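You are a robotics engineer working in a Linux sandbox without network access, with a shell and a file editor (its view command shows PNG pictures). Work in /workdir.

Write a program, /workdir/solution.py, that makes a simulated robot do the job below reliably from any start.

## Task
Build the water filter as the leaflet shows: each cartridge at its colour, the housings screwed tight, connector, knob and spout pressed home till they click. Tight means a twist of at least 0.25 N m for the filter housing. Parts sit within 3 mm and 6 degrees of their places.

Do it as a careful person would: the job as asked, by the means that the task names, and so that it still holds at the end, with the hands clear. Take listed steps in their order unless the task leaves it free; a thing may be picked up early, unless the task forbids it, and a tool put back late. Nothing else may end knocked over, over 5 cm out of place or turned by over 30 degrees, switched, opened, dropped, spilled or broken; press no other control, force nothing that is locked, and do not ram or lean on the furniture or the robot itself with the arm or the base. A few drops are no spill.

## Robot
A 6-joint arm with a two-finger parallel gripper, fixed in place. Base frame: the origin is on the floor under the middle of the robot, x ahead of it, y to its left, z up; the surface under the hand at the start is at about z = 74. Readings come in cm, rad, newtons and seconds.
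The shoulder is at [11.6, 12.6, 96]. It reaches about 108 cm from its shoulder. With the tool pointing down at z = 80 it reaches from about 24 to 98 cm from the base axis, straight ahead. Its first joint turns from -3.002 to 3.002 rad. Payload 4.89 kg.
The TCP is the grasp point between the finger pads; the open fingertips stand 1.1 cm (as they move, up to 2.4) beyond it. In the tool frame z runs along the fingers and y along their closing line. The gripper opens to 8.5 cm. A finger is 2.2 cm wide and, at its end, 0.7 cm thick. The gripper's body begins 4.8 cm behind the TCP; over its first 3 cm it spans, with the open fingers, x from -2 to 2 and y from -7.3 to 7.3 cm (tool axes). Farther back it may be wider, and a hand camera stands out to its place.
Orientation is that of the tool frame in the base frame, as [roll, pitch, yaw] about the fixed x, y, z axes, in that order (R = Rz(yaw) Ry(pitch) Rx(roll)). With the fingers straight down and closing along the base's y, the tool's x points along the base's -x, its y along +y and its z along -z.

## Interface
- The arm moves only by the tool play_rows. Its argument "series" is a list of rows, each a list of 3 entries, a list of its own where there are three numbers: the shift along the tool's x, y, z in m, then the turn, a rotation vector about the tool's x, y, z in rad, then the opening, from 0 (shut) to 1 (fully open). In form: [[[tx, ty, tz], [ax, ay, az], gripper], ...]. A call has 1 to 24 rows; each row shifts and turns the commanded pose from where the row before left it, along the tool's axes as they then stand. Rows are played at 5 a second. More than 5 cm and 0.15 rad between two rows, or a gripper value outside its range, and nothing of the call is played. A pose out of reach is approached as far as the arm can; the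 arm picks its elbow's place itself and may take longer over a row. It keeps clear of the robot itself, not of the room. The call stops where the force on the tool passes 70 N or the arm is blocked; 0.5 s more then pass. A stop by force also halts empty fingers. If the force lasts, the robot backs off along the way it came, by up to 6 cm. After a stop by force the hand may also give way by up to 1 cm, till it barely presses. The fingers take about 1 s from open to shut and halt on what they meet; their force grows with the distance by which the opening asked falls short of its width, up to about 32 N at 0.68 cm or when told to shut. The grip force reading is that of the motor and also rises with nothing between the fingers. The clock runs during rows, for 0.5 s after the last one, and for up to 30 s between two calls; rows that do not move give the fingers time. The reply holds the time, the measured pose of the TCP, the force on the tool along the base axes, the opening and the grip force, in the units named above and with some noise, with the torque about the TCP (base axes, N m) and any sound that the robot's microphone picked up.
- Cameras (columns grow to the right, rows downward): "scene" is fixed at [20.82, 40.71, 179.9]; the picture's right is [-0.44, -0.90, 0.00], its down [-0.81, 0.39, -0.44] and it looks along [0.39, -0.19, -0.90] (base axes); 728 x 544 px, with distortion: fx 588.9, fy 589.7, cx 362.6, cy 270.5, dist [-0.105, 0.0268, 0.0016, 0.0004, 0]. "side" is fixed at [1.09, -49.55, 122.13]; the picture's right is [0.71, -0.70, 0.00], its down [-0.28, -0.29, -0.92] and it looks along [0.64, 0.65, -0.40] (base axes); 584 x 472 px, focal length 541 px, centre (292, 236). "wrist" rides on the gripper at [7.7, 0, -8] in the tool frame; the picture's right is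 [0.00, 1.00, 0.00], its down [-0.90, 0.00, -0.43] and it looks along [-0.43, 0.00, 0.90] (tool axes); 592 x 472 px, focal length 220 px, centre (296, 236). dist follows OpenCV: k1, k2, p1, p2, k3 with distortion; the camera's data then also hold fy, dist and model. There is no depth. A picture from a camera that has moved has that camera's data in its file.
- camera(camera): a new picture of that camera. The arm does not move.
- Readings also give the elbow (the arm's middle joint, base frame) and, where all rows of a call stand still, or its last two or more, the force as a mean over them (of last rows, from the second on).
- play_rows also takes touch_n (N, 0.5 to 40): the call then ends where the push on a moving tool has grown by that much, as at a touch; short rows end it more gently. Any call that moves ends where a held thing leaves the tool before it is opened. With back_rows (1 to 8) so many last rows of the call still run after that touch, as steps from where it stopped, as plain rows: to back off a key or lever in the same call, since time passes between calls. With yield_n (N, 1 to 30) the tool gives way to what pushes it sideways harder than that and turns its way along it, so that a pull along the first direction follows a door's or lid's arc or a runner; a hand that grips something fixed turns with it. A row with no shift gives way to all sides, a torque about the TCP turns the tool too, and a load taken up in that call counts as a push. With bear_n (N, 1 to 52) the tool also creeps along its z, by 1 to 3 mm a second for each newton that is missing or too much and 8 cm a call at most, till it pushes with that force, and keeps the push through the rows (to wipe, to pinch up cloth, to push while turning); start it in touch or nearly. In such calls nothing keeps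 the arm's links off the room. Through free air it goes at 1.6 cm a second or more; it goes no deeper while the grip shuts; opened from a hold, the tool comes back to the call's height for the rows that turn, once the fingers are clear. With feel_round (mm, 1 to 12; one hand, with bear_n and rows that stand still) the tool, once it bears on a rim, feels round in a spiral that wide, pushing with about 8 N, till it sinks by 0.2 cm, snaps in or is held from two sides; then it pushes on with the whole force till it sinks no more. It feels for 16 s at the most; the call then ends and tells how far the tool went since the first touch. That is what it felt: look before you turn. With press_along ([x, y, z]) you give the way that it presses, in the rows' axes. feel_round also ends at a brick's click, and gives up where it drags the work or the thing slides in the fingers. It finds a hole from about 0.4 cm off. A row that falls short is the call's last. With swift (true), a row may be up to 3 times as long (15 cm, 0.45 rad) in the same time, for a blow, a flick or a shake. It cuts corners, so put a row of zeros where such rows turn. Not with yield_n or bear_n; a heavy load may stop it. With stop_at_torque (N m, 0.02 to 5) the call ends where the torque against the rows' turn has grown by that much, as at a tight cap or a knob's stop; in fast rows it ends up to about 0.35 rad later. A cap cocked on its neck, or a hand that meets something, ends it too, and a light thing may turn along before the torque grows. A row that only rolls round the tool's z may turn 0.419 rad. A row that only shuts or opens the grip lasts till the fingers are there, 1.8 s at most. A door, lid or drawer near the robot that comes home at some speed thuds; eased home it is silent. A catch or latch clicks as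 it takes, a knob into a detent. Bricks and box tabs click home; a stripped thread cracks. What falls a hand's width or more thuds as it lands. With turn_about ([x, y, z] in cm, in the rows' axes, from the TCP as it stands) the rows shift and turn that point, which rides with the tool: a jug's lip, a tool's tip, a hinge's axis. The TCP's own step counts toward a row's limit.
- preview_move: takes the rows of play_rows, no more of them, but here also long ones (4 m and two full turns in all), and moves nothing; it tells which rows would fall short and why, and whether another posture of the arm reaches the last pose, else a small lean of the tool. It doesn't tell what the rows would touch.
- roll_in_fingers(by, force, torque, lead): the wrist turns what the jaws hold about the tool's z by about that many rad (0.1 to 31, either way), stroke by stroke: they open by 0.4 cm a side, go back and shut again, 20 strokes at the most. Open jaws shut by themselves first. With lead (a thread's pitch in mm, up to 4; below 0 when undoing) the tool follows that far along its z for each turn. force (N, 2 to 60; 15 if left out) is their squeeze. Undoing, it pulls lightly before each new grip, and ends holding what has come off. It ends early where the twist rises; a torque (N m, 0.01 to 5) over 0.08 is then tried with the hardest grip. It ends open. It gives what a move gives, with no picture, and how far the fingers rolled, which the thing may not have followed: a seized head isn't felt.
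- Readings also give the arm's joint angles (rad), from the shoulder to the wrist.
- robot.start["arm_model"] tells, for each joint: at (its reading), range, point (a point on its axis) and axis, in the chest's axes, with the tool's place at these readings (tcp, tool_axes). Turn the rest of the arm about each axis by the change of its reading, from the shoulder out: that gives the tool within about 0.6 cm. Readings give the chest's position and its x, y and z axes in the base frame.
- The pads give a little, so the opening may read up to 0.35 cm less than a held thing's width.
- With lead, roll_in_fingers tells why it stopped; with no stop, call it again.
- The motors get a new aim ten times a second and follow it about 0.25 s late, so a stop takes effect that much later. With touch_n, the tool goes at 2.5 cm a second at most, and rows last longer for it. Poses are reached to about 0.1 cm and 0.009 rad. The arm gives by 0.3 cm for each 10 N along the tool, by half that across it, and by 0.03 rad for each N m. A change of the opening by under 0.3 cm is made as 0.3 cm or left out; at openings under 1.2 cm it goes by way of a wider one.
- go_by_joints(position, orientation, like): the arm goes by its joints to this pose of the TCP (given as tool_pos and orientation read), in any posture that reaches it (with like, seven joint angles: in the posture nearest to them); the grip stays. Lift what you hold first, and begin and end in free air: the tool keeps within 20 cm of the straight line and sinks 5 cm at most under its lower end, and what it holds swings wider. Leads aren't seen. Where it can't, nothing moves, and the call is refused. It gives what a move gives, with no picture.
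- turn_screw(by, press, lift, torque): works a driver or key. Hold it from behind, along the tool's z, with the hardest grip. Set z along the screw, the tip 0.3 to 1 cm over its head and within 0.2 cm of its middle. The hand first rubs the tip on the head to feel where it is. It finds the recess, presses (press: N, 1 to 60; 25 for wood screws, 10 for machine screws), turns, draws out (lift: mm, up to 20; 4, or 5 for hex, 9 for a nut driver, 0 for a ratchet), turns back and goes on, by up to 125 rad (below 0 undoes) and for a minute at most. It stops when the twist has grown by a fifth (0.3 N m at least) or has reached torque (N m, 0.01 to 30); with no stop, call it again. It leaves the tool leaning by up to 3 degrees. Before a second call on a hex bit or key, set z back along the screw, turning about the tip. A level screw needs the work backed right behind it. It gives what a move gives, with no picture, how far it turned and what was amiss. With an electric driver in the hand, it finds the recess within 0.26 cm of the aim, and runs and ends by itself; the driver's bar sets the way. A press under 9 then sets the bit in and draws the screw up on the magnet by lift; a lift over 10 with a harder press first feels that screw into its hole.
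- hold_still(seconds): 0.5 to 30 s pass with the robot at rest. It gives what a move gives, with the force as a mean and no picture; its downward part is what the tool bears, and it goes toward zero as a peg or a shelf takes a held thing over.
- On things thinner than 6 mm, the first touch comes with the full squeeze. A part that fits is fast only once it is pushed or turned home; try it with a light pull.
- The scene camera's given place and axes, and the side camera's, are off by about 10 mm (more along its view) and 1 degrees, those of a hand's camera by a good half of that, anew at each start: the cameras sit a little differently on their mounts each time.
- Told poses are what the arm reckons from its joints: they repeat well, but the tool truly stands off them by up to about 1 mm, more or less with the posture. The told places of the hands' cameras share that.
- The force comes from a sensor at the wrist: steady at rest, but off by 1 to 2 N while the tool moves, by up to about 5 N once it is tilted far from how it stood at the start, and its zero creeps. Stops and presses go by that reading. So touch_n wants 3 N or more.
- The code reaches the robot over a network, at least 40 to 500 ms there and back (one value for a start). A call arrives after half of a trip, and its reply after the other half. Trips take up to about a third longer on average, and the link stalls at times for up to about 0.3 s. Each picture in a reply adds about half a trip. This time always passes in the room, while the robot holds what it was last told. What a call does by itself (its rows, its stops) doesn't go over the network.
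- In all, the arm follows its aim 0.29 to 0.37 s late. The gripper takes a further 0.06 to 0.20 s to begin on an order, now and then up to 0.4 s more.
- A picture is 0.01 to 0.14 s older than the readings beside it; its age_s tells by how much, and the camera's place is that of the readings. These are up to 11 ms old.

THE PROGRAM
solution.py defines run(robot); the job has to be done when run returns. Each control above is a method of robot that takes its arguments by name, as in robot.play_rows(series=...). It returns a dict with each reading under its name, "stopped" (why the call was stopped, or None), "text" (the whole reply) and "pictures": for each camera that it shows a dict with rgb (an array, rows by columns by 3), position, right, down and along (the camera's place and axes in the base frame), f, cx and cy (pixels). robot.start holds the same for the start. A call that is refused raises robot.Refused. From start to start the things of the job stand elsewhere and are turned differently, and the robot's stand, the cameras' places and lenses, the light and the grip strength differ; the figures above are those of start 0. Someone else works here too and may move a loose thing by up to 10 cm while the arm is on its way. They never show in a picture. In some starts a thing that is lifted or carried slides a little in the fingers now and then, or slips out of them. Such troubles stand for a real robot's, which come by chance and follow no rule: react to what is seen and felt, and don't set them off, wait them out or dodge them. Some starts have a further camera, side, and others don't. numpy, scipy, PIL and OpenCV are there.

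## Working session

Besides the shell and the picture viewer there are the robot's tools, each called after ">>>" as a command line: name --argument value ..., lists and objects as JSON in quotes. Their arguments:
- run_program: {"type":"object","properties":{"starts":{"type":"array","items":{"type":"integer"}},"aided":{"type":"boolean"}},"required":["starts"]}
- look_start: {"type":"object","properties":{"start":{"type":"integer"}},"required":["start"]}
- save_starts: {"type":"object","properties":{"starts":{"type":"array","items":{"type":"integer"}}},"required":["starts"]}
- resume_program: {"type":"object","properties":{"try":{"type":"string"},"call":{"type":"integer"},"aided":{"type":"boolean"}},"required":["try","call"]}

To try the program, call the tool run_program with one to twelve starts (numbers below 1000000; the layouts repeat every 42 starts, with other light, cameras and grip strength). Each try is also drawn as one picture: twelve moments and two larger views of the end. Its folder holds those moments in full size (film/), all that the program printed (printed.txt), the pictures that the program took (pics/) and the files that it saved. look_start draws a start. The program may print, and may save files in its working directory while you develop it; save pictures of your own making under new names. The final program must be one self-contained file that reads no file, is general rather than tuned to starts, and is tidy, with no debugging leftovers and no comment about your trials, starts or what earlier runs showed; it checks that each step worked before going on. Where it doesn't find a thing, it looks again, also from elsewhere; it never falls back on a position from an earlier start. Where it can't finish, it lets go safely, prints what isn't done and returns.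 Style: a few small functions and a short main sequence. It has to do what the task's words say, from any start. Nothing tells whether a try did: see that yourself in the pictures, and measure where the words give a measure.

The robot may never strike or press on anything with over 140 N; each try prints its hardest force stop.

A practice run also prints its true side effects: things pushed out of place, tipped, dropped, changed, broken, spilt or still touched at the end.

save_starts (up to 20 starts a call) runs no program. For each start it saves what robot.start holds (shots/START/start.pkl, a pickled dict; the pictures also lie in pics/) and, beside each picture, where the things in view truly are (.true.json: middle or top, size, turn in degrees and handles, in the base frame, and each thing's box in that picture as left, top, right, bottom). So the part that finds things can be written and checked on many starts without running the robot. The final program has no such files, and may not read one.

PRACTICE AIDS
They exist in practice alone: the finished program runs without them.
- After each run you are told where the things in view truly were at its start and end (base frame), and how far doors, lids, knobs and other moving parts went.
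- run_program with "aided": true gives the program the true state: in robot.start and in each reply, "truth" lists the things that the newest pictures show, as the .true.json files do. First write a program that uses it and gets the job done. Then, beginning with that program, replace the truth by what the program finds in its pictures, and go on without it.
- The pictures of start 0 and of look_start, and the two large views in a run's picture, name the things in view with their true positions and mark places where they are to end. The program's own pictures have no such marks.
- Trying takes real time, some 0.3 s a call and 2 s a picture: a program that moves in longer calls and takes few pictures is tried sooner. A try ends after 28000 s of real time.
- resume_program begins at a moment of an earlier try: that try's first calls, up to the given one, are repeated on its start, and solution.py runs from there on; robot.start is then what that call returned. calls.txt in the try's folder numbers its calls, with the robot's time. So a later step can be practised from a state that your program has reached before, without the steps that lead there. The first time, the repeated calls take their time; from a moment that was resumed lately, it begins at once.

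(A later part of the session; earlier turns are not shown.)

```bash
cd /workdir; cat dev/src/30_vision.py dev/src/35_shapes.py
```

```text
# ---------------------------------------------------------------- pictures and outline fitting

PALM_EDGE = np.array([2.0, 0.0, -4.8])


def gripper_links(opening):
    """The gripper's links on the +y side as (y0, z0, y1, z1, radius, half width in x), in the tool frame."""
    y, tip = opening / 2, tip_depth(opening)
    swung = np.arcsin((y - 0.57) / 5.75)
    knuckle = (3.06 + 3.18 * np.cos(0.57 - swung), -8.35 + 3.18 * np.sin(0.57 - swung))
    return [(y + 0.37, tip - 0.37, y + 0.37, tip - 3.75, 0.37, 1.1),
            (y + 0.7, tip - 2.6, y + 2.55, tip - 5.1, 0.55, 1.4),
            (y + 2.55, tip - 5.1, *knuckle, 0.6, 1.4),
            (*knuckle, 3.06, -8.35, 0.6, 1.4),
            (y + 0.75, tip - 4.45, 1.32, -7.75, 0.6, 1.95)]


def link_corners(opening):
    for y0, z0, y1, z1, radius, width in gripper_links(opening):
        way = unit(np.array([0, y1 - y0, z1 - z0])) * radius
        across = np.cross(X, way)
        ends = [np.array([0, y0, z0]) - way, np.array([0, y1, z1]) + way]
        corners = np.array([end + a * across + b * width * X for end in ends for a in (1, -1) for b in (1, -1)])
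        yield corners
        yield corners * [1, -1, 1]


def camera_pose(picture):
    axes = np.array([picture["right"], picture["down"], picture["along"]]).T
    return pose(picture["position"], Rotation.from_matrix(axes).as_matrix())


class View:
    """A picture with its camera. For the hand's camera, the tool pose, the mount and the opening are given."""

    def __init__(self, picture, tool=None, mount=None, opening=0.0):
        self.focal = np.array([picture["f"], picture.get("fy", picture["f"])])
        self.centre = np.array([picture["cx"], picture["cy"]]) - 0.5
        self.rgb = np.ascontiguousarray(picture["rgb"])
        if "dist" in picture:
            matrix = np.array([[self.focal[0], 0, self.centre[0]], [0, self.focal[1], self.centre[1]], [0, 0, 1]])
            self.rgb = cv2.undistort(self.rgb, matrix, np.array(picture["dist"], float))
        self.image = cv2.GaussianBlur(np.sqrt(self.rgb.astype(np.float32) / 255), (0, 0), 0.6)
        self.tool, self.opening = tool, opening
        self.place(camera_pose(picture) if tool is None else tool @ mount)

    def place(self, camera):
        self.pose, self.eye = camera, camera[:3, 3]
        self.free = np.ones(self.rgb.shape[:2], np.uint8)
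        if self.tool is not None:
            for corners in link_corners(self.opening):
                hull = cv2.convexHull(self.project(apply(self.tool, corners)).clip(-3000, 3000).astype(np.int32))
                cv2.fillConvexPoly(self.free, hull, 0)
            self.free = cv2.erode(self.free, np.ones((7, 7), np.uint8))

    def project(self, points):
        local = (points - self.eye) @ self.pose[:3, :3]
        return local[..., :2] / np.maximum(local[..., 2:], 0.3) * self.focal + self.centre

    def shows(self, points, covers=()):
        """Which points lie in the picture, and neither behind the fingers nor behind one of the covers."""
        pixels, size = self.project(points), np.array(self.rgb.shape[1::-1])
        inside = ((pixels > 3) & (pixels < size - 4)).all(-1)
        column, row = np.moveaxis(pixels.clip(0, size - 1).astype(int), -1, 0)
        clear = self.free[row, column] > 0
        if self.tool is not None:
            clear |= np.abs(apply(inverse(self.tool), points)[..., 1]) < self.opening / 2 - 0.1
            clear &= row < self.project(apply(self.tool, PALM_EDGE))[1]
        for shape, place in covers:
            clear &= ~shape.hides(apply(inverse(place), points), apply(inverse(place), self.eye))
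        return inside & clear


def sample(image, pixels, method=cv2.INTER_LINEAR):
    """The image's values at an array of pixels of any shape."""
    flat = pixels.reshape(-1, 2).astype(np.float32)
    count = len(flat)
    flat = np.resize(flat, (count // 1024 + 1, 1024, 2)) if count else np.zeros((1, 1, 2), np.float32)
    values = cv2.remap(image, flat, None, method, borderMode=cv2.BORDER_REPLICATE)
    return values.reshape(-1, *image.shape[2:])[:count].reshape(*pixels.shape[:-1], *image.shape[2:])


def circle(centre, radius, count):
    """Points of a level circle and their outward directions."""
    angles = (np.arange(count) + 0.5) * 2 * np.pi / count
    outward = np.c_[np.cos(angles), np.sin(angles), np.zeros(count)]
    return np.asarray(centre) + radius * outward, outward


def find_edges(view, points, tangents, outward, polarity, reach):
    """For each outline point: the normal in the picture, the offset along it to the best edge, and its strength."""
    pixels = view.project(points)
    way = unit(view.project(points + 0.01 * tangents) - pixels)
    normal = way[:, ::-1] * [1, -1]
    normal *= np.where(((view.project(points + 0.01 * outward) - pixels) * normal).sum(1) < 0, -1, 1)[:, None]
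    steps = np.arange(-reach - 0.75, reach + 0.76, 0.25)
    lines = pixels[:, None] + steps[:, None] * normal[:, None]
    colours = sum(sample(view.image, lines + k * way[:, None], cv2.INTER_CUBIC) for k in (-1, 0, 1)) / 3
    slope, steps = colours[:, 4:] - colours[:, :-4], steps[2:-2]
    strength = np.linalg.norm(slope, axis=2) * (slope.sum(2) * polarity[:, None] >= 0)
    peaks = (strength[:, 1:-1] >= strength[:, :-2]) & (strength[:, 1:-1] > strength[:, 2:])
    merit = peaks * np.sqrt(strength[:, 1:-1]) * np.exp(-0.7 * (steps[1:-1] / reach) ** 2)
    best, index = merit.argmax(1) + 1, np.arange(len(points))
    before, peak, after = (strength[index, best + k] for k in (-1, 0, 1))
    offset = steps[best] + np.clip(0.125 * (before - after) / (before - 2 * peak + after - 1e-9), -0.25, 0.25)
    return normal, offset, peak * (merit.max(1) > 0)


def edge_equations(shape, frame, view, reach, covers=()):
    """Offsets to the outline's edges in pixels, their weights, and their slopes for moves of thing and camera."""
    points, tangents, outward, polarity = shape.outline(apply(inverse(frame), view.eye))
    seen = view.shows(apply(frame, points), covers)
    points, rotation = apply(frame, points[seen]), frame[:3, :3]
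    normal, offset, strength = find_edges(view, points, tangents[seen] @ rotation.T, outward[seen] @ rotation.T, polarity[seen], reach)
    local = apply(inverse(view.pose), points)
    slope = normal * view.focal / local[:, 2:]
    slope = np.c_[slope, -(slope * local[:, :2]).sum(1) / local[:, 2]]
    moved = slope @ view.pose[:3, :3].T
    slopes = np.c_[moved, np.cross(points - frame[:3, 3], moved), -slope, -np.cross(local, slope)]
    return offset, np.clip((strength - 0.008) / 0.04, 0, 1), slopes


def fit(shape, frame, views, slack, reaches=(5, 4, 3, 2, 1.5, 1.5), mount=None, covers=()):
    """Moves a shape until its outline lies on the pictures' edges.

    slack tells how far it may shift and turn about the base axes, as six standard deviations or as a covariance.
    With a mount, the hand camera's place is fitted too. covers are round things, as (shape, pose), that may hide
    edges. Returns the pose, the share of the outline that lies on edges, and the mount.
    """
    stiffness = np.diag(np.r_[np.zeros(6), [1.0] * 3, [2500.0] * 3] * (1 if mount is not None else 1e12))
    stiffness[:6, :6] = np.linalg.inv(slack if np.ndim(slack) == 2 else np.diag(np.square(slack)))
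    total, match = np.zeros(12), 0.0
    for reach in reaches:
        offset, weight, slopes = map(np.concatenate, zip(*(edge_equations(shape, frame, view, reach, covers) for view in views)))
        if len(offset) < 12:
            return frame, 0.0, mount
        change = np.zeros(12)
        for scale in np.array([1, 0.5, 0.3, 0.3]) * reach:
            trust = 0.5 * weight / (1 + ((offset - slopes @ change) / scale) ** 2) ** 2
            change = np.linalg.solve(slopes.T @ (slopes * trust[:, None]) + stiffness, slopes.T @ (trust * offset) - stiffness @ total)
        total += change
        match = np.mean(weight * (np.abs(offset - slopes @ change) < 0.9))
        frame = pose(frame[:3, 3] + change[:3], turn(change[3:6]) @ frame[:3, :3])
        if mount is not None:
            mount = mount @ pose(change[6:9], turn(change[9:]))
            for view in views:
                view.place(view.tool @ mount)
    return frame, match, mount


# ---------------------------------------------------------------- the shapes

def stroke(start, end, polarity=0, spacing=0.8):
    """A straight edge. The polarity is 1 where it is brighter on its right, -1 where darker and 0 where unknown."""
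    start, span = np.array(start, float), np.subtract(end, start)
    count = int(np.linalg.norm(span) / spacing) + 1
    tangents = np.tile(unit(span), (count, 1))
    return start + np.outer((np.arange(count) + 0.5) / count, span), tangents, unit(np.cross(tangents, Z)), np.full(count, polarity)


def rim(centre, radius, count, polarity=0):
    points, outward = circle(centre, radius, count)
    return points, np.cross(Z, outward), outward, np.full(count, polarity)


def border(length, width, height, polarity, corner=0.5):
    """The four edges of a level rectangle."""
    x, y = length / 2, width / 2
    sides = [([corner - x, -y], [x - corner, -y]), ([x, corner - y], [x, y - corner])]
    return [stroke([*(sign * np.array(a)), height], [*(sign * np.array(b)), height], polarity) for a, b in sides for sign in (1, -1)]


class Wire:
    """A shape whose edges are the same from wherever it is seen."""

    def __init__(self, *edges):
        self.edges = tuple(map(np.concatenate, zip(*edges)))

    def outline(self, eye):
        return self.edges


class Block:
    """A box between two corners."""

    def __init__(self, low, high):
        self.middle, self.half = np.add(high, low) / 2, np.subtract(high, low) / 2

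    def distance(self, points):
        beyond = np.abs(points - self.middle) - self.half
        return np.linalg.norm(np.maximum(beyond, 0), axis=-1) + np.minimum(beyond.max(-1), 0)


class Lathe:
    """A round part: cylinders (bottom, top, radius) stacked along z, and the radius of a hole through them."""

    def __init__(self, pieces, hole=0.0, spacing=0.25):
        self.pieces, self.hole = np.array(pieces, float), hole
        self.bottom, self.top, self.radius = self.pieces[:, 0].min(), self.pieces[:, 1].max(), self.pieces[:, 2].max()
        rims = [(z, r) for bottom, top, r in pieces for z in (bottom, top)
                if not any(low <= z <= high and wider > r for low, high, wider in pieces)]
        rims += [(z, hole) for z in (self.bottom, self.top) if hole]
        self.rim_points, self.rim_outward = map(np.vstack, zip(*(circle(z * Z, r, int(2 * np.pi * r / spacing) + 4) for z, r in rims)))
        self.skin = np.vstack([circle(z * Z, r, 16)[0] for bottom, top, r in pieces for z in np.linspace(bottom, top, int(top - bottom) + 2)])
        self.heights, self.radii = np.array([(z, r) for bottom, top, r in pieces for z in np.arange(bottom + spacing / 2, top, spacing)]).T
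        bottom, top, radius = pieces[-1]
        levels = np.linspace(bottom, top, 9)[1::2] if hole < 0.5 * radius else [top - 0.15]
        self.core = np.vstack([circle(z * Z, (radius + hole) / 2, 32 // len(levels))[0] for z in levels])

    def distance(self, points):
        across = np.hypot(points[..., :1], points[..., 1:2]) - self.pieces[:, 2]
        beyond = np.maximum(self.pieces[:, 0] - points[..., 2:], points[..., 2:] - self.pieces[:, 1])
        solid = (np.hypot(np.maximum(across, 0), np.maximum(beyond, 0)) + np.minimum(np.maximum(across, beyond), 0)).min(-1)
        return np.maximum(solid, self.hole - np.hypot(points[..., 0], points[..., 1])) if self.hole else solid

    def hides(self, points, eye, margin=-0.02):
        """Which points the part covers as seen from the eye, all in the part's frame."""
        ray = eye - points
        a = (ray[:, :2] ** 2).sum(1)[:, None] + 1e-9
        b = (ray[:, :2] * points[:, :2]).sum(1)[:, None] / a
        square = b ** 2 - ((points[:, :2] ** 2).sum(1)[:, None] - (self.pieces[:, 2] + margin) ** 2) / a
        root = np.sqrt(np.maximum(square, 0))
        low, high = ((self.pieces[:, k] + sign * margin - points[:, 2:]) / (ray[:, 2:] + 1e-9) for k, sign in ((0, -1), (1, 1)))
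        enter = np.maximum(np.maximum(-b - root, np.minimum(low, high)), 0)
        leave = np.minimum(np.minimum(-b + root, np.maximum(low, high)), 1)
        walled = np.maximum(*(np.linalg.norm(points[:, None, :2] + share[..., None] * ray[:, None, :2], axis=2) for share in (enter, leave)))
        return ((enter < leave) & (walled > self.hole - margin)).any(1)

    def outline(self, eye):
        graze = np.arccos(np.minimum(self.radii / (np.hypot(*eye[:2]) + 1e-9), 1))
        angles = bearing(eye) + np.r_[graze, -graze]
        sides = np.c_[np.cos(angles), np.sin(angles), 0 * angles]
        points = np.vstack([self.rim_points, sides * np.tile(self.radii, 2)[:, None] + np.outer(np.tile(self.heights, 2), Z)])
        tangents = np.vstack([np.cross(Z, self.rim_outward), np.tile(Z, (len(sides), 1))])
        seen = ~self.hides(points, eye) & np.r_[np.ones(len(self.rim_points), bool), np.tile(graze > 0.1, 2)]
        return points[seen], tangents[seen], np.vstack([self.rim_outward, sides])[seen], np.zeros(seen.sum())


class Ring(Lathe):
    """A ring of round cord."""

    def __init__(self, middle, cord):
        super().__init__([(-cord, cord, middle + cord)], middle - cord)
        self.core, self.outward = circle(0, middle, 80)
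        self.skin = np.vstack([circle(z * Z, middle + r, 20)[0] for r, z in ((cord, 0), (-cord, 0), (0, cord), (0, -cord))])

    def outline(self, eye):
        tangents = np.cross(Z, self.outward)
        across = unit(np.cross(tangents, eye - self.core))
        outward = np.vstack([across, -across])
        return np.tile(self.core, (2, 1)) + self.top * outward, np.tile(tangents, (2, 1)), outward, np.zeros(len(outward))


def with_fittings(edges, fittings, eye):
    """Joins a body's edges and those of its round fittings, less what the fittings hide."""
    for shape, place in fittings:
        points, *rest = shape.outline(eye - place)
        edges = edges + [(points + place, *rest)]
    edges = list(map(np.concatenate, zip(*edges)))
    hidden = np.any([shape.hides(edges[0] - place, eye - place) for shape, place in fittings], axis=0)
    return tuple(column[~hidden] for column in edges)


class Tube:
    """A tube that bends in the y-z plane, given by points on its middle line, with round fittings as (shape, place)."""

    def __init__(self, line, radius, fittings):
        self.core, self.radius, self.fittings, self.bottom = line, radius, fittings, 0.0
        bend, ring = np.cross(X, unit(np.gradient(line, axis=0))), circle(0, 1, 24)[1]
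        self.normals = (ring[:, :1] * X + ring[:, 1:2] * bend[:, None]).reshape(-1, 3)
        self.wall = np.repeat(line, len(ring), axis=0) + radius * self.normals
        self.skin = np.vstack([self.wall.reshape(len(line), -1, 3)[::4, ::6].reshape(-1, 3), circle(0, radius, 4)[0]]
                              + [shape.skin[::2] + place for shape, place in fittings])

    def distance(self, points):
        return np.linalg.norm(points[..., None, :] - self.core[::2], axis=-1).min(-1) - self.radius - 0.05

    def hides(self, points, eye):
        way, offset = unit(eye - points)[:, None], self.core[2:-2] - points[:, None]
        ahead = np.maximum((offset * way).sum(2, keepdims=True), 0)
        return (np.linalg.norm(offset - ahead * way, axis=2) < self.radius - 0.015).any(1)

    def outline(self, eye):
        rays = unit(eye - self.wall)
        grazed = np.abs((self.normals * rays).sum(1)) < 0.13
        sides = self.wall[grazed], unit(np.cross(self.normals, rays)[grazed]), self.normals[grazed], np.zeros(grazed.sum())
        edges = with_fittings([sides], self.fittings, eye)
        return tuple(column[~self.hides(edges[0], eye)] for column in edges)


class Slab:
    """A box with rounded edges, with level rims over it and round fittings as (shape, place)."""

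    def __init__(self, length, width, heights, rounding, rims, fittings):
        self.sides = Wire(*border(length - 2 * rounding, width - 2 * rounding, 0, -1, 0.3))
        self.heights, self.rounding, self.rims, self.fittings = heights, rounding, rims, fittings

    def outline(self, eye):
        points, tangents, outward, polarity = self.sides.edges
        beside = ((eye - points) * outward).sum(1) > self.rounding
        core = points + np.outer(np.where(beside, self.heights[0] + self.rounding, self.heights[1] - self.rounding), Z)
        across = unit(np.cross(tangents, eye - core))
        across *= np.sign((across * outward).sum(1))[:, None]
        return with_fittings([(core + self.rounding * across, tangents, across, polarity), *self.rims], self.fittings, eye)


# ---------------------------------------------------------------- the kit

# Places on the filter's base, whose x runs from the IN port to the knob and whose y points to its back.
DECK = 2.8
NECKS = [np.array([x, 0.0, 4.4]) for x in (-11.2, -2.7, 5.8)]
PORT = np.array([-16.62, 0.0, 4.0])
SOCKET = np.array([11.98, 1.6, 5.0])
STEM = np.array([16.0, -1.8, 4.2])
NECK_RIMS = [rim(neck, 2.02, 48, 1) for neck in NECKS]
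SMALL_RIMS = [rim(PORT, 0.5, 14, 1), rim(PORT, 0.9, 20), rim(SOCKET, 0.6, 20, 1), rim(STEM, 0.35, 10)]
BASE_BORDER = border(37.05, 9.52, 2.5, -1)
BASE = Slab(37.05, 9.54, (0.3, DECK), 0.5, NECK_RIMS + [rim(STEM, 0.35, 10)],
            [(Lathe([(DECK - PORT[2], 0, 0.87)], 0.49, 0.2), PORT), (Lathe([(DECK - SOCKET[2], 0, 0.88)], 0.57, 0.2), SOCKET)])

RAIL = 0.7
SPOUT_HOLDER = np.array([8.0, -1.35, BOARD])
LEAFLET_LEAN = 0.47
LEAFLET_SIDE = 9 * turn(-LEAFLET_LEAN * X) @ Z

# The things that stay where they are: their edges, and their solids as (shape, pose).
FURNISHINGS = {
    "base": (Wire(*NECK_RIMS, *SMALL_RIMS, *BASE_BORDER),
             [(Block([-18.5, -4.75, 0], [18.5, 4.75, DECK]), pose())]
             + [(Lathe([(0, 0.8, 0.55)]), pose(neck)) for neck in NECKS]
             + [(Lathe([(DECK - place[2], 0, radius)], hole), pose(place))
                for place, radius, hole in [(neck, 2.3, 2.0) for neck in NECKS] + [(PORT, 0.9, 0), (SOCKET, 0.9, 0.6), (STEM, 0.35, 0)]]),
    "seal board": (Wire(*border(21, 24, BOARD, -1)),
                   [(Block([-10.5, -12, 0], [10.5, 12, BOARD]), pose())]
                   + [(Block([-10.2, -0.3, 0], [10.2, 0.3, RAIL - 0.12]), pose([0, y, BOARD])) for y in (-9.3, -6.7)]),
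    "spout board": (Wire(*border(23, 24, BOARD, -1)),
                    [(Block([-11.5, -12, 0], [11.5, 12, BOARD]), pose()),
                     (Lathe([(0, 1.0, 0.9)], hole=0.5), pose([-8, -8, BOARD])), (Lathe([(0, 1.7, 1.0)], hole=0.6), pose(SPOUT_HOLDER))]),
    "leaflet": (Wire(stroke([-21, 0, 0.15], [21, 0, 0.15], -1), stroke(21 * X, 21 * X + LEAFLET_SIDE, -1),
                     stroke(LEAFLET_SIDE - 21 * X, -21 * X, -1)),
                [(Block([-21.3, -0.3, 0], [21.3, 40, 30.2]), pose(rotation=turn(-LEAFLET_LEAN * X)))]),
    "basket": (Wire(*border(22.4, 31.3, 7.2, 0, 3)), [(Block([-11.7, -16.2, 0], [11.7, 16.2, 9.0]), pose())]),
    "wall": (Wire(stroke([0, -25, 0], [0, 25, 0])), [(Block([-20, -80, 0], [0, 80, 100]), pose())]),
}

SPOUT_LINE = np.array([[0, 0, z] for z in np.arange(3.6, 12.5, 0.3)]
                      + [[0, 2.8 * np.cos(a) - 2.8, 12.6 + 2.8 * np.sin(a)] for a in np.linspace(0, np.pi, 45)])
SPOUT = Tube(SPOUT_LINE, 0.565, [(Lathe([(1.75, 4.05, 0.76)]), 0 * Y), (Lathe([(11.35, 12.58, 0.66)], spacing=0.15), -5.6 * Y)])
SPOUT_BOX = Block([-0.8, -6.3, 0], [0.8, 1.0, 16.1])
HOUSING = Lathe([(-4.9, -3.3, 2.82), (-3.3, 4.75, 2.65)], spacing=0.35)
CARTRIDGE = Lathe([(-4.25, 4.25, 1.85)], hole=0.58, spacing=0.3)
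CAP = Lathe([(-0.6, 0.45, 2.19)])
SEAL = Ring(2.6, 0.24)
KNOB = Lathe([(-0.9, 0.8, 1.32)], spacing=0.2)
CONNECTOR = Lathe([(-2.0, -0.8, 0.485), (0.3, 1.8, 0.43), (-0.8, 0.3, 0.88)], spacing=0.15)
COLLAR = Lathe([(-0.6, 0.1, 1.69), (0.1, 0.61, 1.4)], hole=0.95, spacing=0.2)

# Each kind of part: how many there are, its shape, the width that the jaws take, the stretches of its axis where they
# take it, and its tint beside the table's with the spread of that tint: (log red/green, log blue/green, log brightness).
Kind = namedtuple("Kind", "count shape width stretches tint spread")
KINDS = {
    "housing": Kind(3, HOUSING, 5.3, [(1.2, 4.6)], (-0.30, 0.31, 0.4), (0.08, 0.07, 0.45)),
    "sediment cartridge": Kind(1, CARTRIDGE, 3.7, [(0.8, 4.2)], (-0.18, 0.15, 0.75), (0.04, 0.045, 0.35)),
    "carbon cartridge": Kind(1, CARTRIDGE, 3.7, [(0.8, 4.2)], (-0.21, 0.32, -0.5), (0.06, 0.06, 0.35)),
    "mineral cartridge": Kind(1, CARTRIDGE, 3.7, [(0.8, 4.2)], (-0.73, -0.11, 0.05), (0.17, 0.1, 0.5)),
    "cap": Kind(3, CAP, 4.38, [(-0.55, 0.45)], (-0.69, 0.78, -0.05), (0.17, 0.17, 0.5)),
    "seal": Kind(3, SEAL, 0.6, [], (0.58, 0.1, -0.15), (0.2, 0.1, 0.5)),
    "knob": Kind(1, KNOB, 2.64, [(-0.85, 0.7)], (-0.23, 0.31, -0.55), (0.06, 0.06, 0.5)),
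    "connector": Kind(1, CONNECTOR, 1.8, [(-0.8, 0.3)], (-0.6, 0.73, -0.25), (0.17, 0.17, 0.6)),
    "collar": Kind(1, COLLAR, 3.3, [(-0.6, 0.05)], (-0.16, 0.21, -0.05), (0.07, 0.07, 0.6)),
    "spout": Kind(1, SPOUT, 1.16, [(11.2, 14.0), (9.8, 11.3)], (-0.15, 0.16, 0.2), (0.1, 0.12, 0.7)),
}
HOLLOWS = {"cap": (1.75, 2.05), "knob": (0.12, 0.8)}
SHINY = ("collar", "spout")
BOARD_TINT = np.array([-0.08, 0.04, 0.5])

# The leaflet's steps in their order: the part, where its origin ends on the base, how far above that the hand brings
# it, how far before that it enters, and the push that sends it home.
Step = namedtuple("Step", "name home early lead push")
STEPS = ([Step("seal", neck - 1.4 * Z, 1.8, 0.3, 0) for neck in NECKS]
         + [Step(f"{filling} cartridge", neck + 2.65 * Z, 0, 2.4, 0) for filling, neck in zip(("sediment", "carbon", "mineral"), NECKS)]
         + [Step("cap", neck + 6.6 * Z, 0, 0.9, 0) for neck in NECKS]
         + [Step("housing", neck + 3.7 * Z, 0.9, 7.5, 0) for neck in NECKS]
         + [Step("knob", STEM - 0.3 * Z, 0, 1.2, 25), Step("connector", PORT + 0.83 * Z, 0, 1.2, 25),
            Step("collar", SOCKET - 1.6 * Z, 0, 2.2, 0), Step("spout", SOCKET - 2.25 * Z, 0, 2.25, 19)])
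THREAD_PITCH = 0.3
THREAD_TURN = 6 * np.pi
TIGHT = 0.45
```

```bash
cd /workdir; cat dev/src/40_find.py dev/src/45_world.py
```

```text
# ---------------------------------------------------------------- finding things

class Plan:
    """A level grid of places on the table, between two corners given in a frame."""

    def __init__(self, frame, low, high, cell):
        self.frame, self.low, self.cell = frame, np.array(low, float), cell
        x, y = np.meshgrid(np.arange(low[0], high[0], cell), np.arange(low[1], high[1], cell))
        self.points, self.shape = apply(frame, np.dstack([x, y, 0 * x])), x.shape

    def peaks(self, merit, apart, count):
        """The places and grid indices of the highest local maxima."""
        top = (merit == ndimage.maximum_filter(merit, 2 * int(apart / self.cell) + 1)) & (merit > 0)
        cells = np.argwhere(top)[np.argsort(-merit[top])[:count]]
        return [(self.points[tuple(cell)], tuple(cell)) for cell in cells]


def edge_evidence(views, plan, height):
    """How clearly the pictures get brighter at each place on a level plane, in each of 16 directions."""
    points = plan.points + height * Z
    ways = np.array([heading(angle)[:2] for angle in np.arange(16) * np.pi / 8], np.float32)
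    total, count = np.zeros((*plan.shape, 16), np.float32), np.full(plan.shape, 0.5, np.float32)
    for view in views:
        nearness = np.minimum(1, (35 / np.linalg.norm(points - view.eye, axis=2)) ** 2) * view.shows(points) if view.tool is not None \
            else view.shows(points)
        if nearness.any():
            grey = sample(cv2.GaussianBlur(view.image.mean(2), (0, 0), 1.0), view.project(points))
            slope = np.dstack(np.gradient(grey)[::-1])
            size = np.linalg.norm(slope, axis=2, keepdims=True)
            total += np.maximum(slope / (size + 1e-6) @ ways.T, 0) ** 6 * size / (size + 0.015) * nearness[..., None].astype(np.float32)
            count += nearness
    return np.moveaxis(total / count[..., None], 2, 0)


def search(wire, views, plan, yaws, count):
    """The poses on the table at which a shape's edges are best borne out."""
    points, _, outward, polarity = (part[::len(wire.edges[0]) // 90 + 1] for part in wire.edges)
    margin = int(np.linalg.norm(points[:, :2], axis=1).max() / plan.cell) + 1
    wide = Plan(plan.frame, plan.low - margin * plan.cell, plan.low + (np.array(plan.shape[::-1]) + margin) * plan.cell, plan.cell)
    levels = np.round(points[:, 2] / 0.6) * 0.6
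    evidence = {level: edge_evidence(views, wide, level) for level in set(levels)}
    merit = np.zeros((len(yaws), *plan.shape), np.float32)
    for layer, yaw in zip(merit, yaws):
        cells = np.round(points @ turn(yaw * Z).T / plan.cell).astype(int) + margin
        for (column, row, _), way, sign, level in zip(cells, outward, polarity, levels):
            facing = int(np.round((bearing(way) + yaw) * 8 / np.pi))
            for side in ([0, 8], [0], [8])[sign]:
                layer += evidence[level][(facing + side) % 16, row:row + plan.shape[0], column:column + plan.shape[1]]
    return [pose(place, plan.frame[:3, :3] @ turn(yaws[merit[:, row, column].argmax()] * Z))
            for place, (row, column) in plan.peaks(merit.max(0), 2.0, count)]


def find_wire(wire, views, plan, yaws, height_slack=0.1):
    """The best pose of a shape that stands on the table, and the share of its edges that were found."""
    slack = [1, 1, height_slack, 0.003, 0.003, 0.05]
    fits = [fit(wire, frame, views, slack)[:2] for frame in search(wire, views, plan, yaws, 3)]
    return max(fits, key=lambda result: result[1], default=(None, 0.0))


class Part:
    """A part with its pose, how well the pictures bore that out, the step in which it was fitted, how often it has
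    been in the way of that, and how far it has been screwed."""

    def __init__(self, name, frame, score=0.0):
        self.name, self.shape, self.pose, self.score = name, KINDS[name].shape, frame, score
        self.fitted, self.snags, self.turned = None, 0, 0.0

    @property
    def place(self):
        return self.pose[:3, 3]

    @property
    def axis(self):
        return self.pose[:3, 2]


class World:
    """Where the furnishings and the parts are believed to be, and where the fingers have reached for a part in vain."""

    def __init__(self):
        self.frames, self.parts, self.misses = {}, [], []

    def missing(self, name):
        return KINDS[name].count - sum(part.name == name for part in self.parts)

    def solids(self, but=None):
        fixed = [(shape, frame @ place) for name, frame in self.frames.items() for shape, place in FURNISHINGS[name][1]]
        return fixed + [(SPOUT_BOX if part.shape is SPOUT else part.shape, part.pose) for part in self.parts if part is not but]

    def room(self, points, but=None, most=1.5):
        """The distance from each point to the nearest thing other than the table."""
        low, high = points.reshape(-1, 3).min(0), points.reshape(-1, 3).max(0)
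        room = np.full(points.shape[:-1], float(most))
        for shape, frame in self.solids(but):
            back = inverse(frame)
            if shape.distance(apply(back, (low + high) / 2)) < np.linalg.norm(high - low) / 2 + most:
                room = np.minimum(room, shape.distance(apply(back, points)))
        return room

    def clearance(self, points, but=None, most=1.5):
        return np.minimum(self.room(points, but, most), points[..., 2] - self.frames["base"][2, 3])

    def vacant(self, part):
        """Whether no known part stands where a newly seen one would."""
        return all(np.linalg.norm(part.place - other.place) > 1.2 for other in self.parts)

    def behind_leaflet(self, place, eye):
        if "leaflet" not in self.frames:
            return False
        block, frame = FURNISHINGS["leaflet"][1][0]
        return block.distance(apply(inverse(self.frames["leaflet"] @ frame), np.linspace(place, eye, 40))).min() < 0

    def covers(self, place, but=None, within=9):
        """The round things around a place."""
        return [(shape, frame) for shape, frame in self.solids(but)
                if isinstance(shape, Lathe) and level_distance(frame[:3, 3], place) < within]

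    def ground(self, points):
        """The height over the table of what a part would lie on at these places."""
        height = np.zeros(points.shape[:-1])
        for name in [name for name in ("seal board", "spout board", "base") if name in self.frames]:
            block = FURNISHINGS[name][1][0][0]
            inside = (np.abs(apply(inverse(self.frames[name]), points)[..., :2]) < block.half[:2]).all(-1)
            height[inside] = 2 * block.half[2]
            if name == "seal board":
                height[inside & (np.abs(apply(inverse(self.frames[name]), points)[..., 1] + 8) < 3.2)] += RAIL
        return height


def seat_of(world, step):
    """Where the hand lets go of a step's part. A seal falls the last bit, and a housing is screwed down from there."""
    return world.frames["base"] @ pose(step.home + step.early * Z)


def tints(view, pixels):
    logs = np.log(sample(view.image, pixels) ** 2 + 0.02)
    return np.stack([logs[..., 0] - logs[..., 1], logs[..., 2] - logs[..., 1], logs.mean(-1)], -1)


def table_tint(world, view):
    """The tint that the bare table has in a picture."""
    points = Plan(pose([*view.eye[:2], TABLE]), (-36, -36), (36, 36), 1.5).points.reshape(-1, 3)
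    height = world.ground(points)
    points = points + np.outer(height, Z)
    bare = view.shows(points) & (world.room(points + 2 * Z) > 0.9) & (np.hypot(*(points - view.eye)[:, :2].T) < 1.2 * (view.eye[2] - TABLE))
    found = tints(view, view.project(points[bare])) - np.outer(height[bare], BOARD_TINT)
    warmth = found[:, 0] - found[:, 1]
    return np.median(found[warmth >= np.percentile(warmth, 30)], axis=0) if len(found) > 10 else np.array([0.25, -0.25, -1.0])


def likeness(name, tint):
    """How likely a tint beside the table's belongs to a kind of part rather than to wood."""
    kind, warmth, cast = KINDS[name], tint[..., 0] - tint[..., 1], tint[..., 0] + tint[..., 1]
    own = np.exp(-0.5 * (((tint - kind.tint) / kind.spread) ** 2).sum(-1))
    wood = np.exp(-0.5 * ((np.maximum(np.abs(warmth + 0.06) - 0.06, 0) / 0.05) ** 2 + (cast / 0.1) ** 2))
    return own / (own + wood + 0.05)


def postures(shape):
    """The ways in which a part may rest at the origin, in groups: on an end, on its side, leaning on an edge."""
    slim = shape.top - shape.bottom > 2 * shape.radius
    groups = [[pose(-shape.bottom * Z)], [along(shape.radius * Z, heading(angle)) for angle in np.arange(16) * np.pi / 16]]
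    lift = 0.42 * shape.radius - 0.9 * shape.bottom
    return groups if slim else groups + [[pose(lift * Z, turn(0.43 * heading(angle))) for angle in np.arange(8) * np.pi / 4]]


LEVELS = np.array([0.3, 0.9, 1.4, 2.0, 2.8, 4.0, 6.0, 8.0])


def colour_evidence(world, views, plan, names):
    """For each kind, how much the places at each level over the ground look like it from all sides."""
    ground = plan.points + world.ground(plan.points)[..., None] * Z
    evidence = np.zeros((len(names), len(LEVELS), *plan.shape), np.float32)
    for index, level in enumerate(LEVELS):
        points, total, count = ground + level * Z, evidence[:, index], np.full(plan.shape, 0.1)
        for view in views:
            distance = np.linalg.norm(points - view.eye, axis=2)
            seen = view.shows(points) & (distance < 2 * (view.eye[2] - TABLE))
            weight = (25 / np.maximum(distance[seen], 20)) ** 2
            tint = tints(view, view.project(points[seen])) - view.table
            count[seen] += weight
            for layer, name in zip(total, names):
                layer[seen] += weight * likeness(name, tint)
        total /= count
    return dict(zip(names, evidence))


def template_merit(shape, rest, evidence, cell):
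    """For each place: the evidence inside the upper half of a part that rests there, less that around it."""
    steps = np.arange(-16, 17) * cell
    levels = np.flatnonzero(LEVELS > 0.7 * rest[2, 3])
    z, y, x = np.meshgrid(LEVELS[levels], steps, steps, indexing="ij")
    distance = shape.distance(apply(inverse(rest), np.stack([x, y, z], -1)))
    inside = distance < 0
    used = np.flatnonzero(inside.any((1, 2)))
    gap = np.array([ndimage.distance_transform_edt(~inside[k]) * cell for k in used])
    around = (gap > 0.5) & (gap < 1.3)
    kernels = inside[used] / inside.sum() - 0.8 * around / around.sum()
    return sum(cv2.filter2D(evidence[level], -1, kernel, borderType=cv2.BORDER_REPLICATE) for level, kernel in zip(levels[used], kernels))


def colour_guesses(world, name, evidence, plan):
    """Poses at which the colours speak for a part."""
    kind, found = KINDS[name], []
    ground = plan.points + world.ground(plan.points)[..., None] * Z
    vacant = world.room(ground + 1.5 * Z) > 0
    for rests in postures(kind.shape):
        merit = np.array([template_merit(kind.shape, rest, evidence, plan.cell) for rest in rests])
        for _, (row, column) in plan.peaks(merit.max(0) * vacant - 0.08, 1.5, world.missing(name) + 2):
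            for rest in [rests[k] for k in np.argsort(-merit[:, row, column])[:2]]:
                frame = pose(ground[row, column], plan.frame[:3, :3]) @ rest
                found += [frame, frame @ FLIP][:2 if len(kind.shape.pieces) > 1 else 1]
    return found


def holder_guesses(world):
    """Poses of the spout in its holder or loose in its socket, turned any way."""
    holders = [world.frames[name] @ pose(place) for name, place in (("spout board", SPOUT_HOLDER), ("base", STEPS[-1].home)) if name in world.frames]
    return [holder @ pose(rotation=turn(yaw * Z) @ turn(0.06 * X)) for holder in holders for yaw in np.arange(0, 2 * np.pi, 0.2)]


def seat_guesses(world, name, place, span):
    """Poses of a part that rests loosely on one of its seats near a place. A seal may also hang there on one side."""
    guesses = [pose(step.home + step.early * (name == "housing") * Z) for step in STEPS if step.name == name and not step.push]
    if name == "seal":
        guesses += [pose(neck - 0.45 * Z, turn(0.27 * heading(k * np.pi / 4))) for neck in NECKS for k in range(8)]
    return [guess for guess in world.frames["base"] @ np.reshape(guesses, (-1, 4, 4)) if level_distance(guess[:3, 3], place) < span]


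def edge_maps(view):
    """For eight directions: how near each pixel is to an edge that runs across that direction."""
    down, right = np.gradient(cv2.GaussianBlur(view.image, (0, 0), 0.7), axis=(0, 1))
    size = np.sqrt((right ** 2 + down ** 2).sum(2))
    shares = [((right * np.cos(angle) + down * np.sin(angle)) ** 2).sum(2) / (size ** 2 + 1e-9) for angle in np.arange(8) * np.pi / 8]
    strengths = [np.float32(share ** 3 * size / (size + 0.015)) for share in shares]
    return np.array([cv2.GaussianBlur(cv2.dilate(strength, np.ones((3, 3))), (0, 0), 1.0) * view.free for strength in strengths])


def outline_merit(shape, rotation, places, view, edges):
    """How well a shape's outline meets a picture's edges at each of many places."""
    middle = places[len(places) // 2]
    outline = shape.outline((view.eye - middle) @ rotation)
    points, tangents = (column[::len(column) // 40 + 1] @ rotation.T for column in outline[:2])
    ways = view.project(middle + points + 0.01 * tangents) - view.project(middle + points)
    facing = np.round(np.arctan2(ways[:, 0], -ways[:, 1]) * 8 / np.pi).astype(int) % 8
    pixels = (view.project(places[:, None] + points) + 0.5).clip(0, np.array(edges.shape[:0:-1]) - 1).astype(int)
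    return edges[facing, pixels[..., 1], pixels[..., 0]].mean(1)


def attitudes(shape):
    """The ways in which a fallen part may have come to lie."""
    if shape is SPOUT:
        return [turn(yaw * Z) @ turn(side * np.pi / 2 * Y) for yaw in np.arange(0, 2 * np.pi, 0.07) for side in (1, -1)]
    rises = np.linspace(1, -1 if len(shape.pieces) > 1 else 0, min(int(30 * (shape.top ** 2 + shape.radius ** 2)), 240))
    return [swing(Z, np.sqrt(1 - rise ** 2) * heading(2.4 * k) + rise * Z) for k, rise in enumerate(rises)]


def edge_guesses(world, shape, views, place, span):
    """Lets a shape rest in every attitude all round a place. Returns the poses at which its outline best meets edges."""
    frame = pose([*place[:2], world.frames["base"][2, 3]])
    plan, wide = Plan(frame, (-span, -span), (span, span), 0.4), Plan(frame, (-span - 14, -span - 14), (span + 14, span + 14), 0.2)
    tops = np.max([(world.room(wide.points + level * Z) < 0) * (level + 0.1) for level in np.arange(0.1, 13, 0.2)], axis=0)
    spots, middle, maps = plan.points.reshape(-1, 3), shape.core.mean(0), [edge_maps(view) for view in views]
    rotations, origins, merits = attitudes(shape), [], []
    for rotation in rotations:
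        skin = (shape.skin - middle) @ rotation.T
        cells = ((spots[:, None, :2] + skin[:, :2] - wide.points[0, 0, :2]) / wide.cell + 0.5).astype(int)
        places = spots + np.outer((tops[cells[..., 1], cells[..., 0]] - skin[:, 2]).max(1), Z) - rotation @ middle
        merits.append(sum(outline_merit(shape, rotation, places, view, edges) for view, edges in zip(views, maps)).reshape(plan.shape))
        origins.append(places.reshape(*plan.shape, 3))
    merits = np.array(merits)
    return [pose(origins[k][row, column], rotations[k]) for _, (row, column) in plan.peaks(merits.max(0), 0.8, 20)
            for k in np.argsort(-merits[:, row, column])[:3]]


def near_views(views, place, count=5):
    seen = [view for view in views if view.shows(place[None])[0]]
    return sorted(seen, key=lambda view: np.linalg.norm(view.eye - place))[:count]


def colour_match(name, frame, views, covers=()):
    points = apply(frame, KINDS[name].shape.core)
    seen = [likeness(name, tints(view, view.project(points[view.shows(points, covers)])) - view.table) for view in views]
    return np.concatenate(seen).mean() if sum(map(len, seen)) else 0.0


def examine(name, guess, views, covers=(), slack=(0.7, 0.7, 0.4, 0.2, 0.2, 0.2), reaches=(6, 5, 4, 3, 2, 1.5)):
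    """Fits a part near a guess, and scores it by edges and colours."""
    views = near_views(views, apply(guess, KINDS[name].shape.core.mean(0)))
    if not views:
        return Part(name, guess)
    frame, match, _ = fit(KINDS[name].shape, guess, views, slack, reaches, covers=covers)
    return Part(name, frame, match * np.sqrt(colour_match(name, frame, views, covers)))


def appraise(world, name, guess, views, **options):
    """Examines a part that is not yet in the world. Its score falls where it would sink into things or float, and where
    the fingers have missed it before."""
    views = [view for view in views if not world.behind_leaflet(guess[:3, 3], view.eye)]
    part = examine(name, guess, views, world.covers(guess[:3, 3]), **options)
    gap = world.clearance(apply(part.pose, part.shape.skin)).min()
    misses = sum(missed == name and np.linalg.norm(place - part.place) < 2.5 for missed, place in world.misses)
    part.score *= np.clip(1.3 + gap, 0.3, 1) * np.clip(1.5 - gap, 0.7, 1) * 0.75 ** misses
    return part


def best_of(parts):
    return max(parts, key=lambda part: part.score)


def polish(world, part, views):
    """The best of several fits that begin around a part's pose. A part that stands on level ground is set straight."""
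    dice, name = np.random.default_rng(0), part.name
    part = appraise(world, name, part.pose, views)
    if part.shape is SPOUT:
        part.pose = shifted(part.pose, max(world.frames["base"][2, 3] - apply(part.pose, SPOUT.skin)[:, 2].min(), 0) * Z)
        return part
    for trial in range(11):
        guess = pose(part.place + dice.normal(0, 0.3, 3), turn(dice.normal(0, 0.15, 3)) @ part.pose[:3, :3]) if trial else part.pose
        part = best_of([part, appraise(world, name, guess @ FLIP if trial % 3 == 0 and len(part.shape.pieces) > 1 else guess, views)])
    if abs(part.axis[2]) > 0.8 or name in HOLLOWS and abs(part.axis[2]) < 0.25:
        rotation = swing(Z, unit(part.axis * (Z if abs(part.axis[2]) > 0.8 else X + Y)))
        heights = world.ground(circle(part.place, part.shape.radius - 0.2, 16)[0])
        height = world.frames["base"][2, 3] + heights.max() - (part.shape.skin @ rotation[2]).min()
        if abs(part.place[2] - height) < 0.4 and np.mean(heights == heights.max()) > 0.5:
            level = pose([*part.place[:2], height], rotation)
            straight = appraise(world, name, level, views, slack=(0.3, 0.3, 0.05, 0.002, 0.002, 0.1), reaches=(3, 2, 1.5))
            part = straight if straight.score > 0.88 * part.score else part
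    return part


def hollowness(part, views):
    """How much darker the upper face of a cap or knob is inside the rim of its hollow than on that rim."""
    face = part.shape.top if part.axis[2] > 0 else part.shape.bottom
    inner, outer = (apply(part.pose, circle(face * Z, radius, 32)[0]) for radius in HOLLOWS[part.name])
    return np.median([tints(view, view.project(outer))[:, 2] - tints(view, view.project(inner))[:, 2] for view in views])


def best_fits(world, name, guesses, views):
    """The best distinct fits for a kind of part, one more than are missing."""
    ranked = sorted((appraise(world, name, guess, views) for guess in guesses), key=lambda part: -part.score)
    distinct = [part for k, part in enumerate(ranked) if all(np.linalg.norm(part.place - other.place) > 1.5 for other in ranked[:k])]
    likely = [part for part in distinct if part.score > 0.2 and world.vacant(part)]
    return [best_of([part, polish(world, part, views)]) for part in likely[:world.missing(name) + 1]]


def find_parts(world, views, plan, least, fallen=None):
    """Adds to the world the missing parts that the pictures show on a plan. Around a place, they may lie anyhow."""
    names = [name for name in KINDS if world.missing(name)]
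    evidence = colour_evidence(world, views, plan, names)
    for name in names:
        shape = KINDS[name].shape
        guesses = holder_guesses(world) if shape is SPOUT else colour_guesses(world, name, evidence[name], plan)
        found = best_fits(world, name, guesses + seat_guesses(world, name, plan.frame[:3, 3], 20), views)
        if fallen is not None and all(part.score < 0.65 for part in found):
            found += best_fits(world, name, edge_guesses(world, shape, views, fallen, 15), views)
        for part in sorted(found, key=lambda option: -option.score):
            if part.score > least and world.missing(name) and world.vacant(part):
                world.parts.append(part)
```

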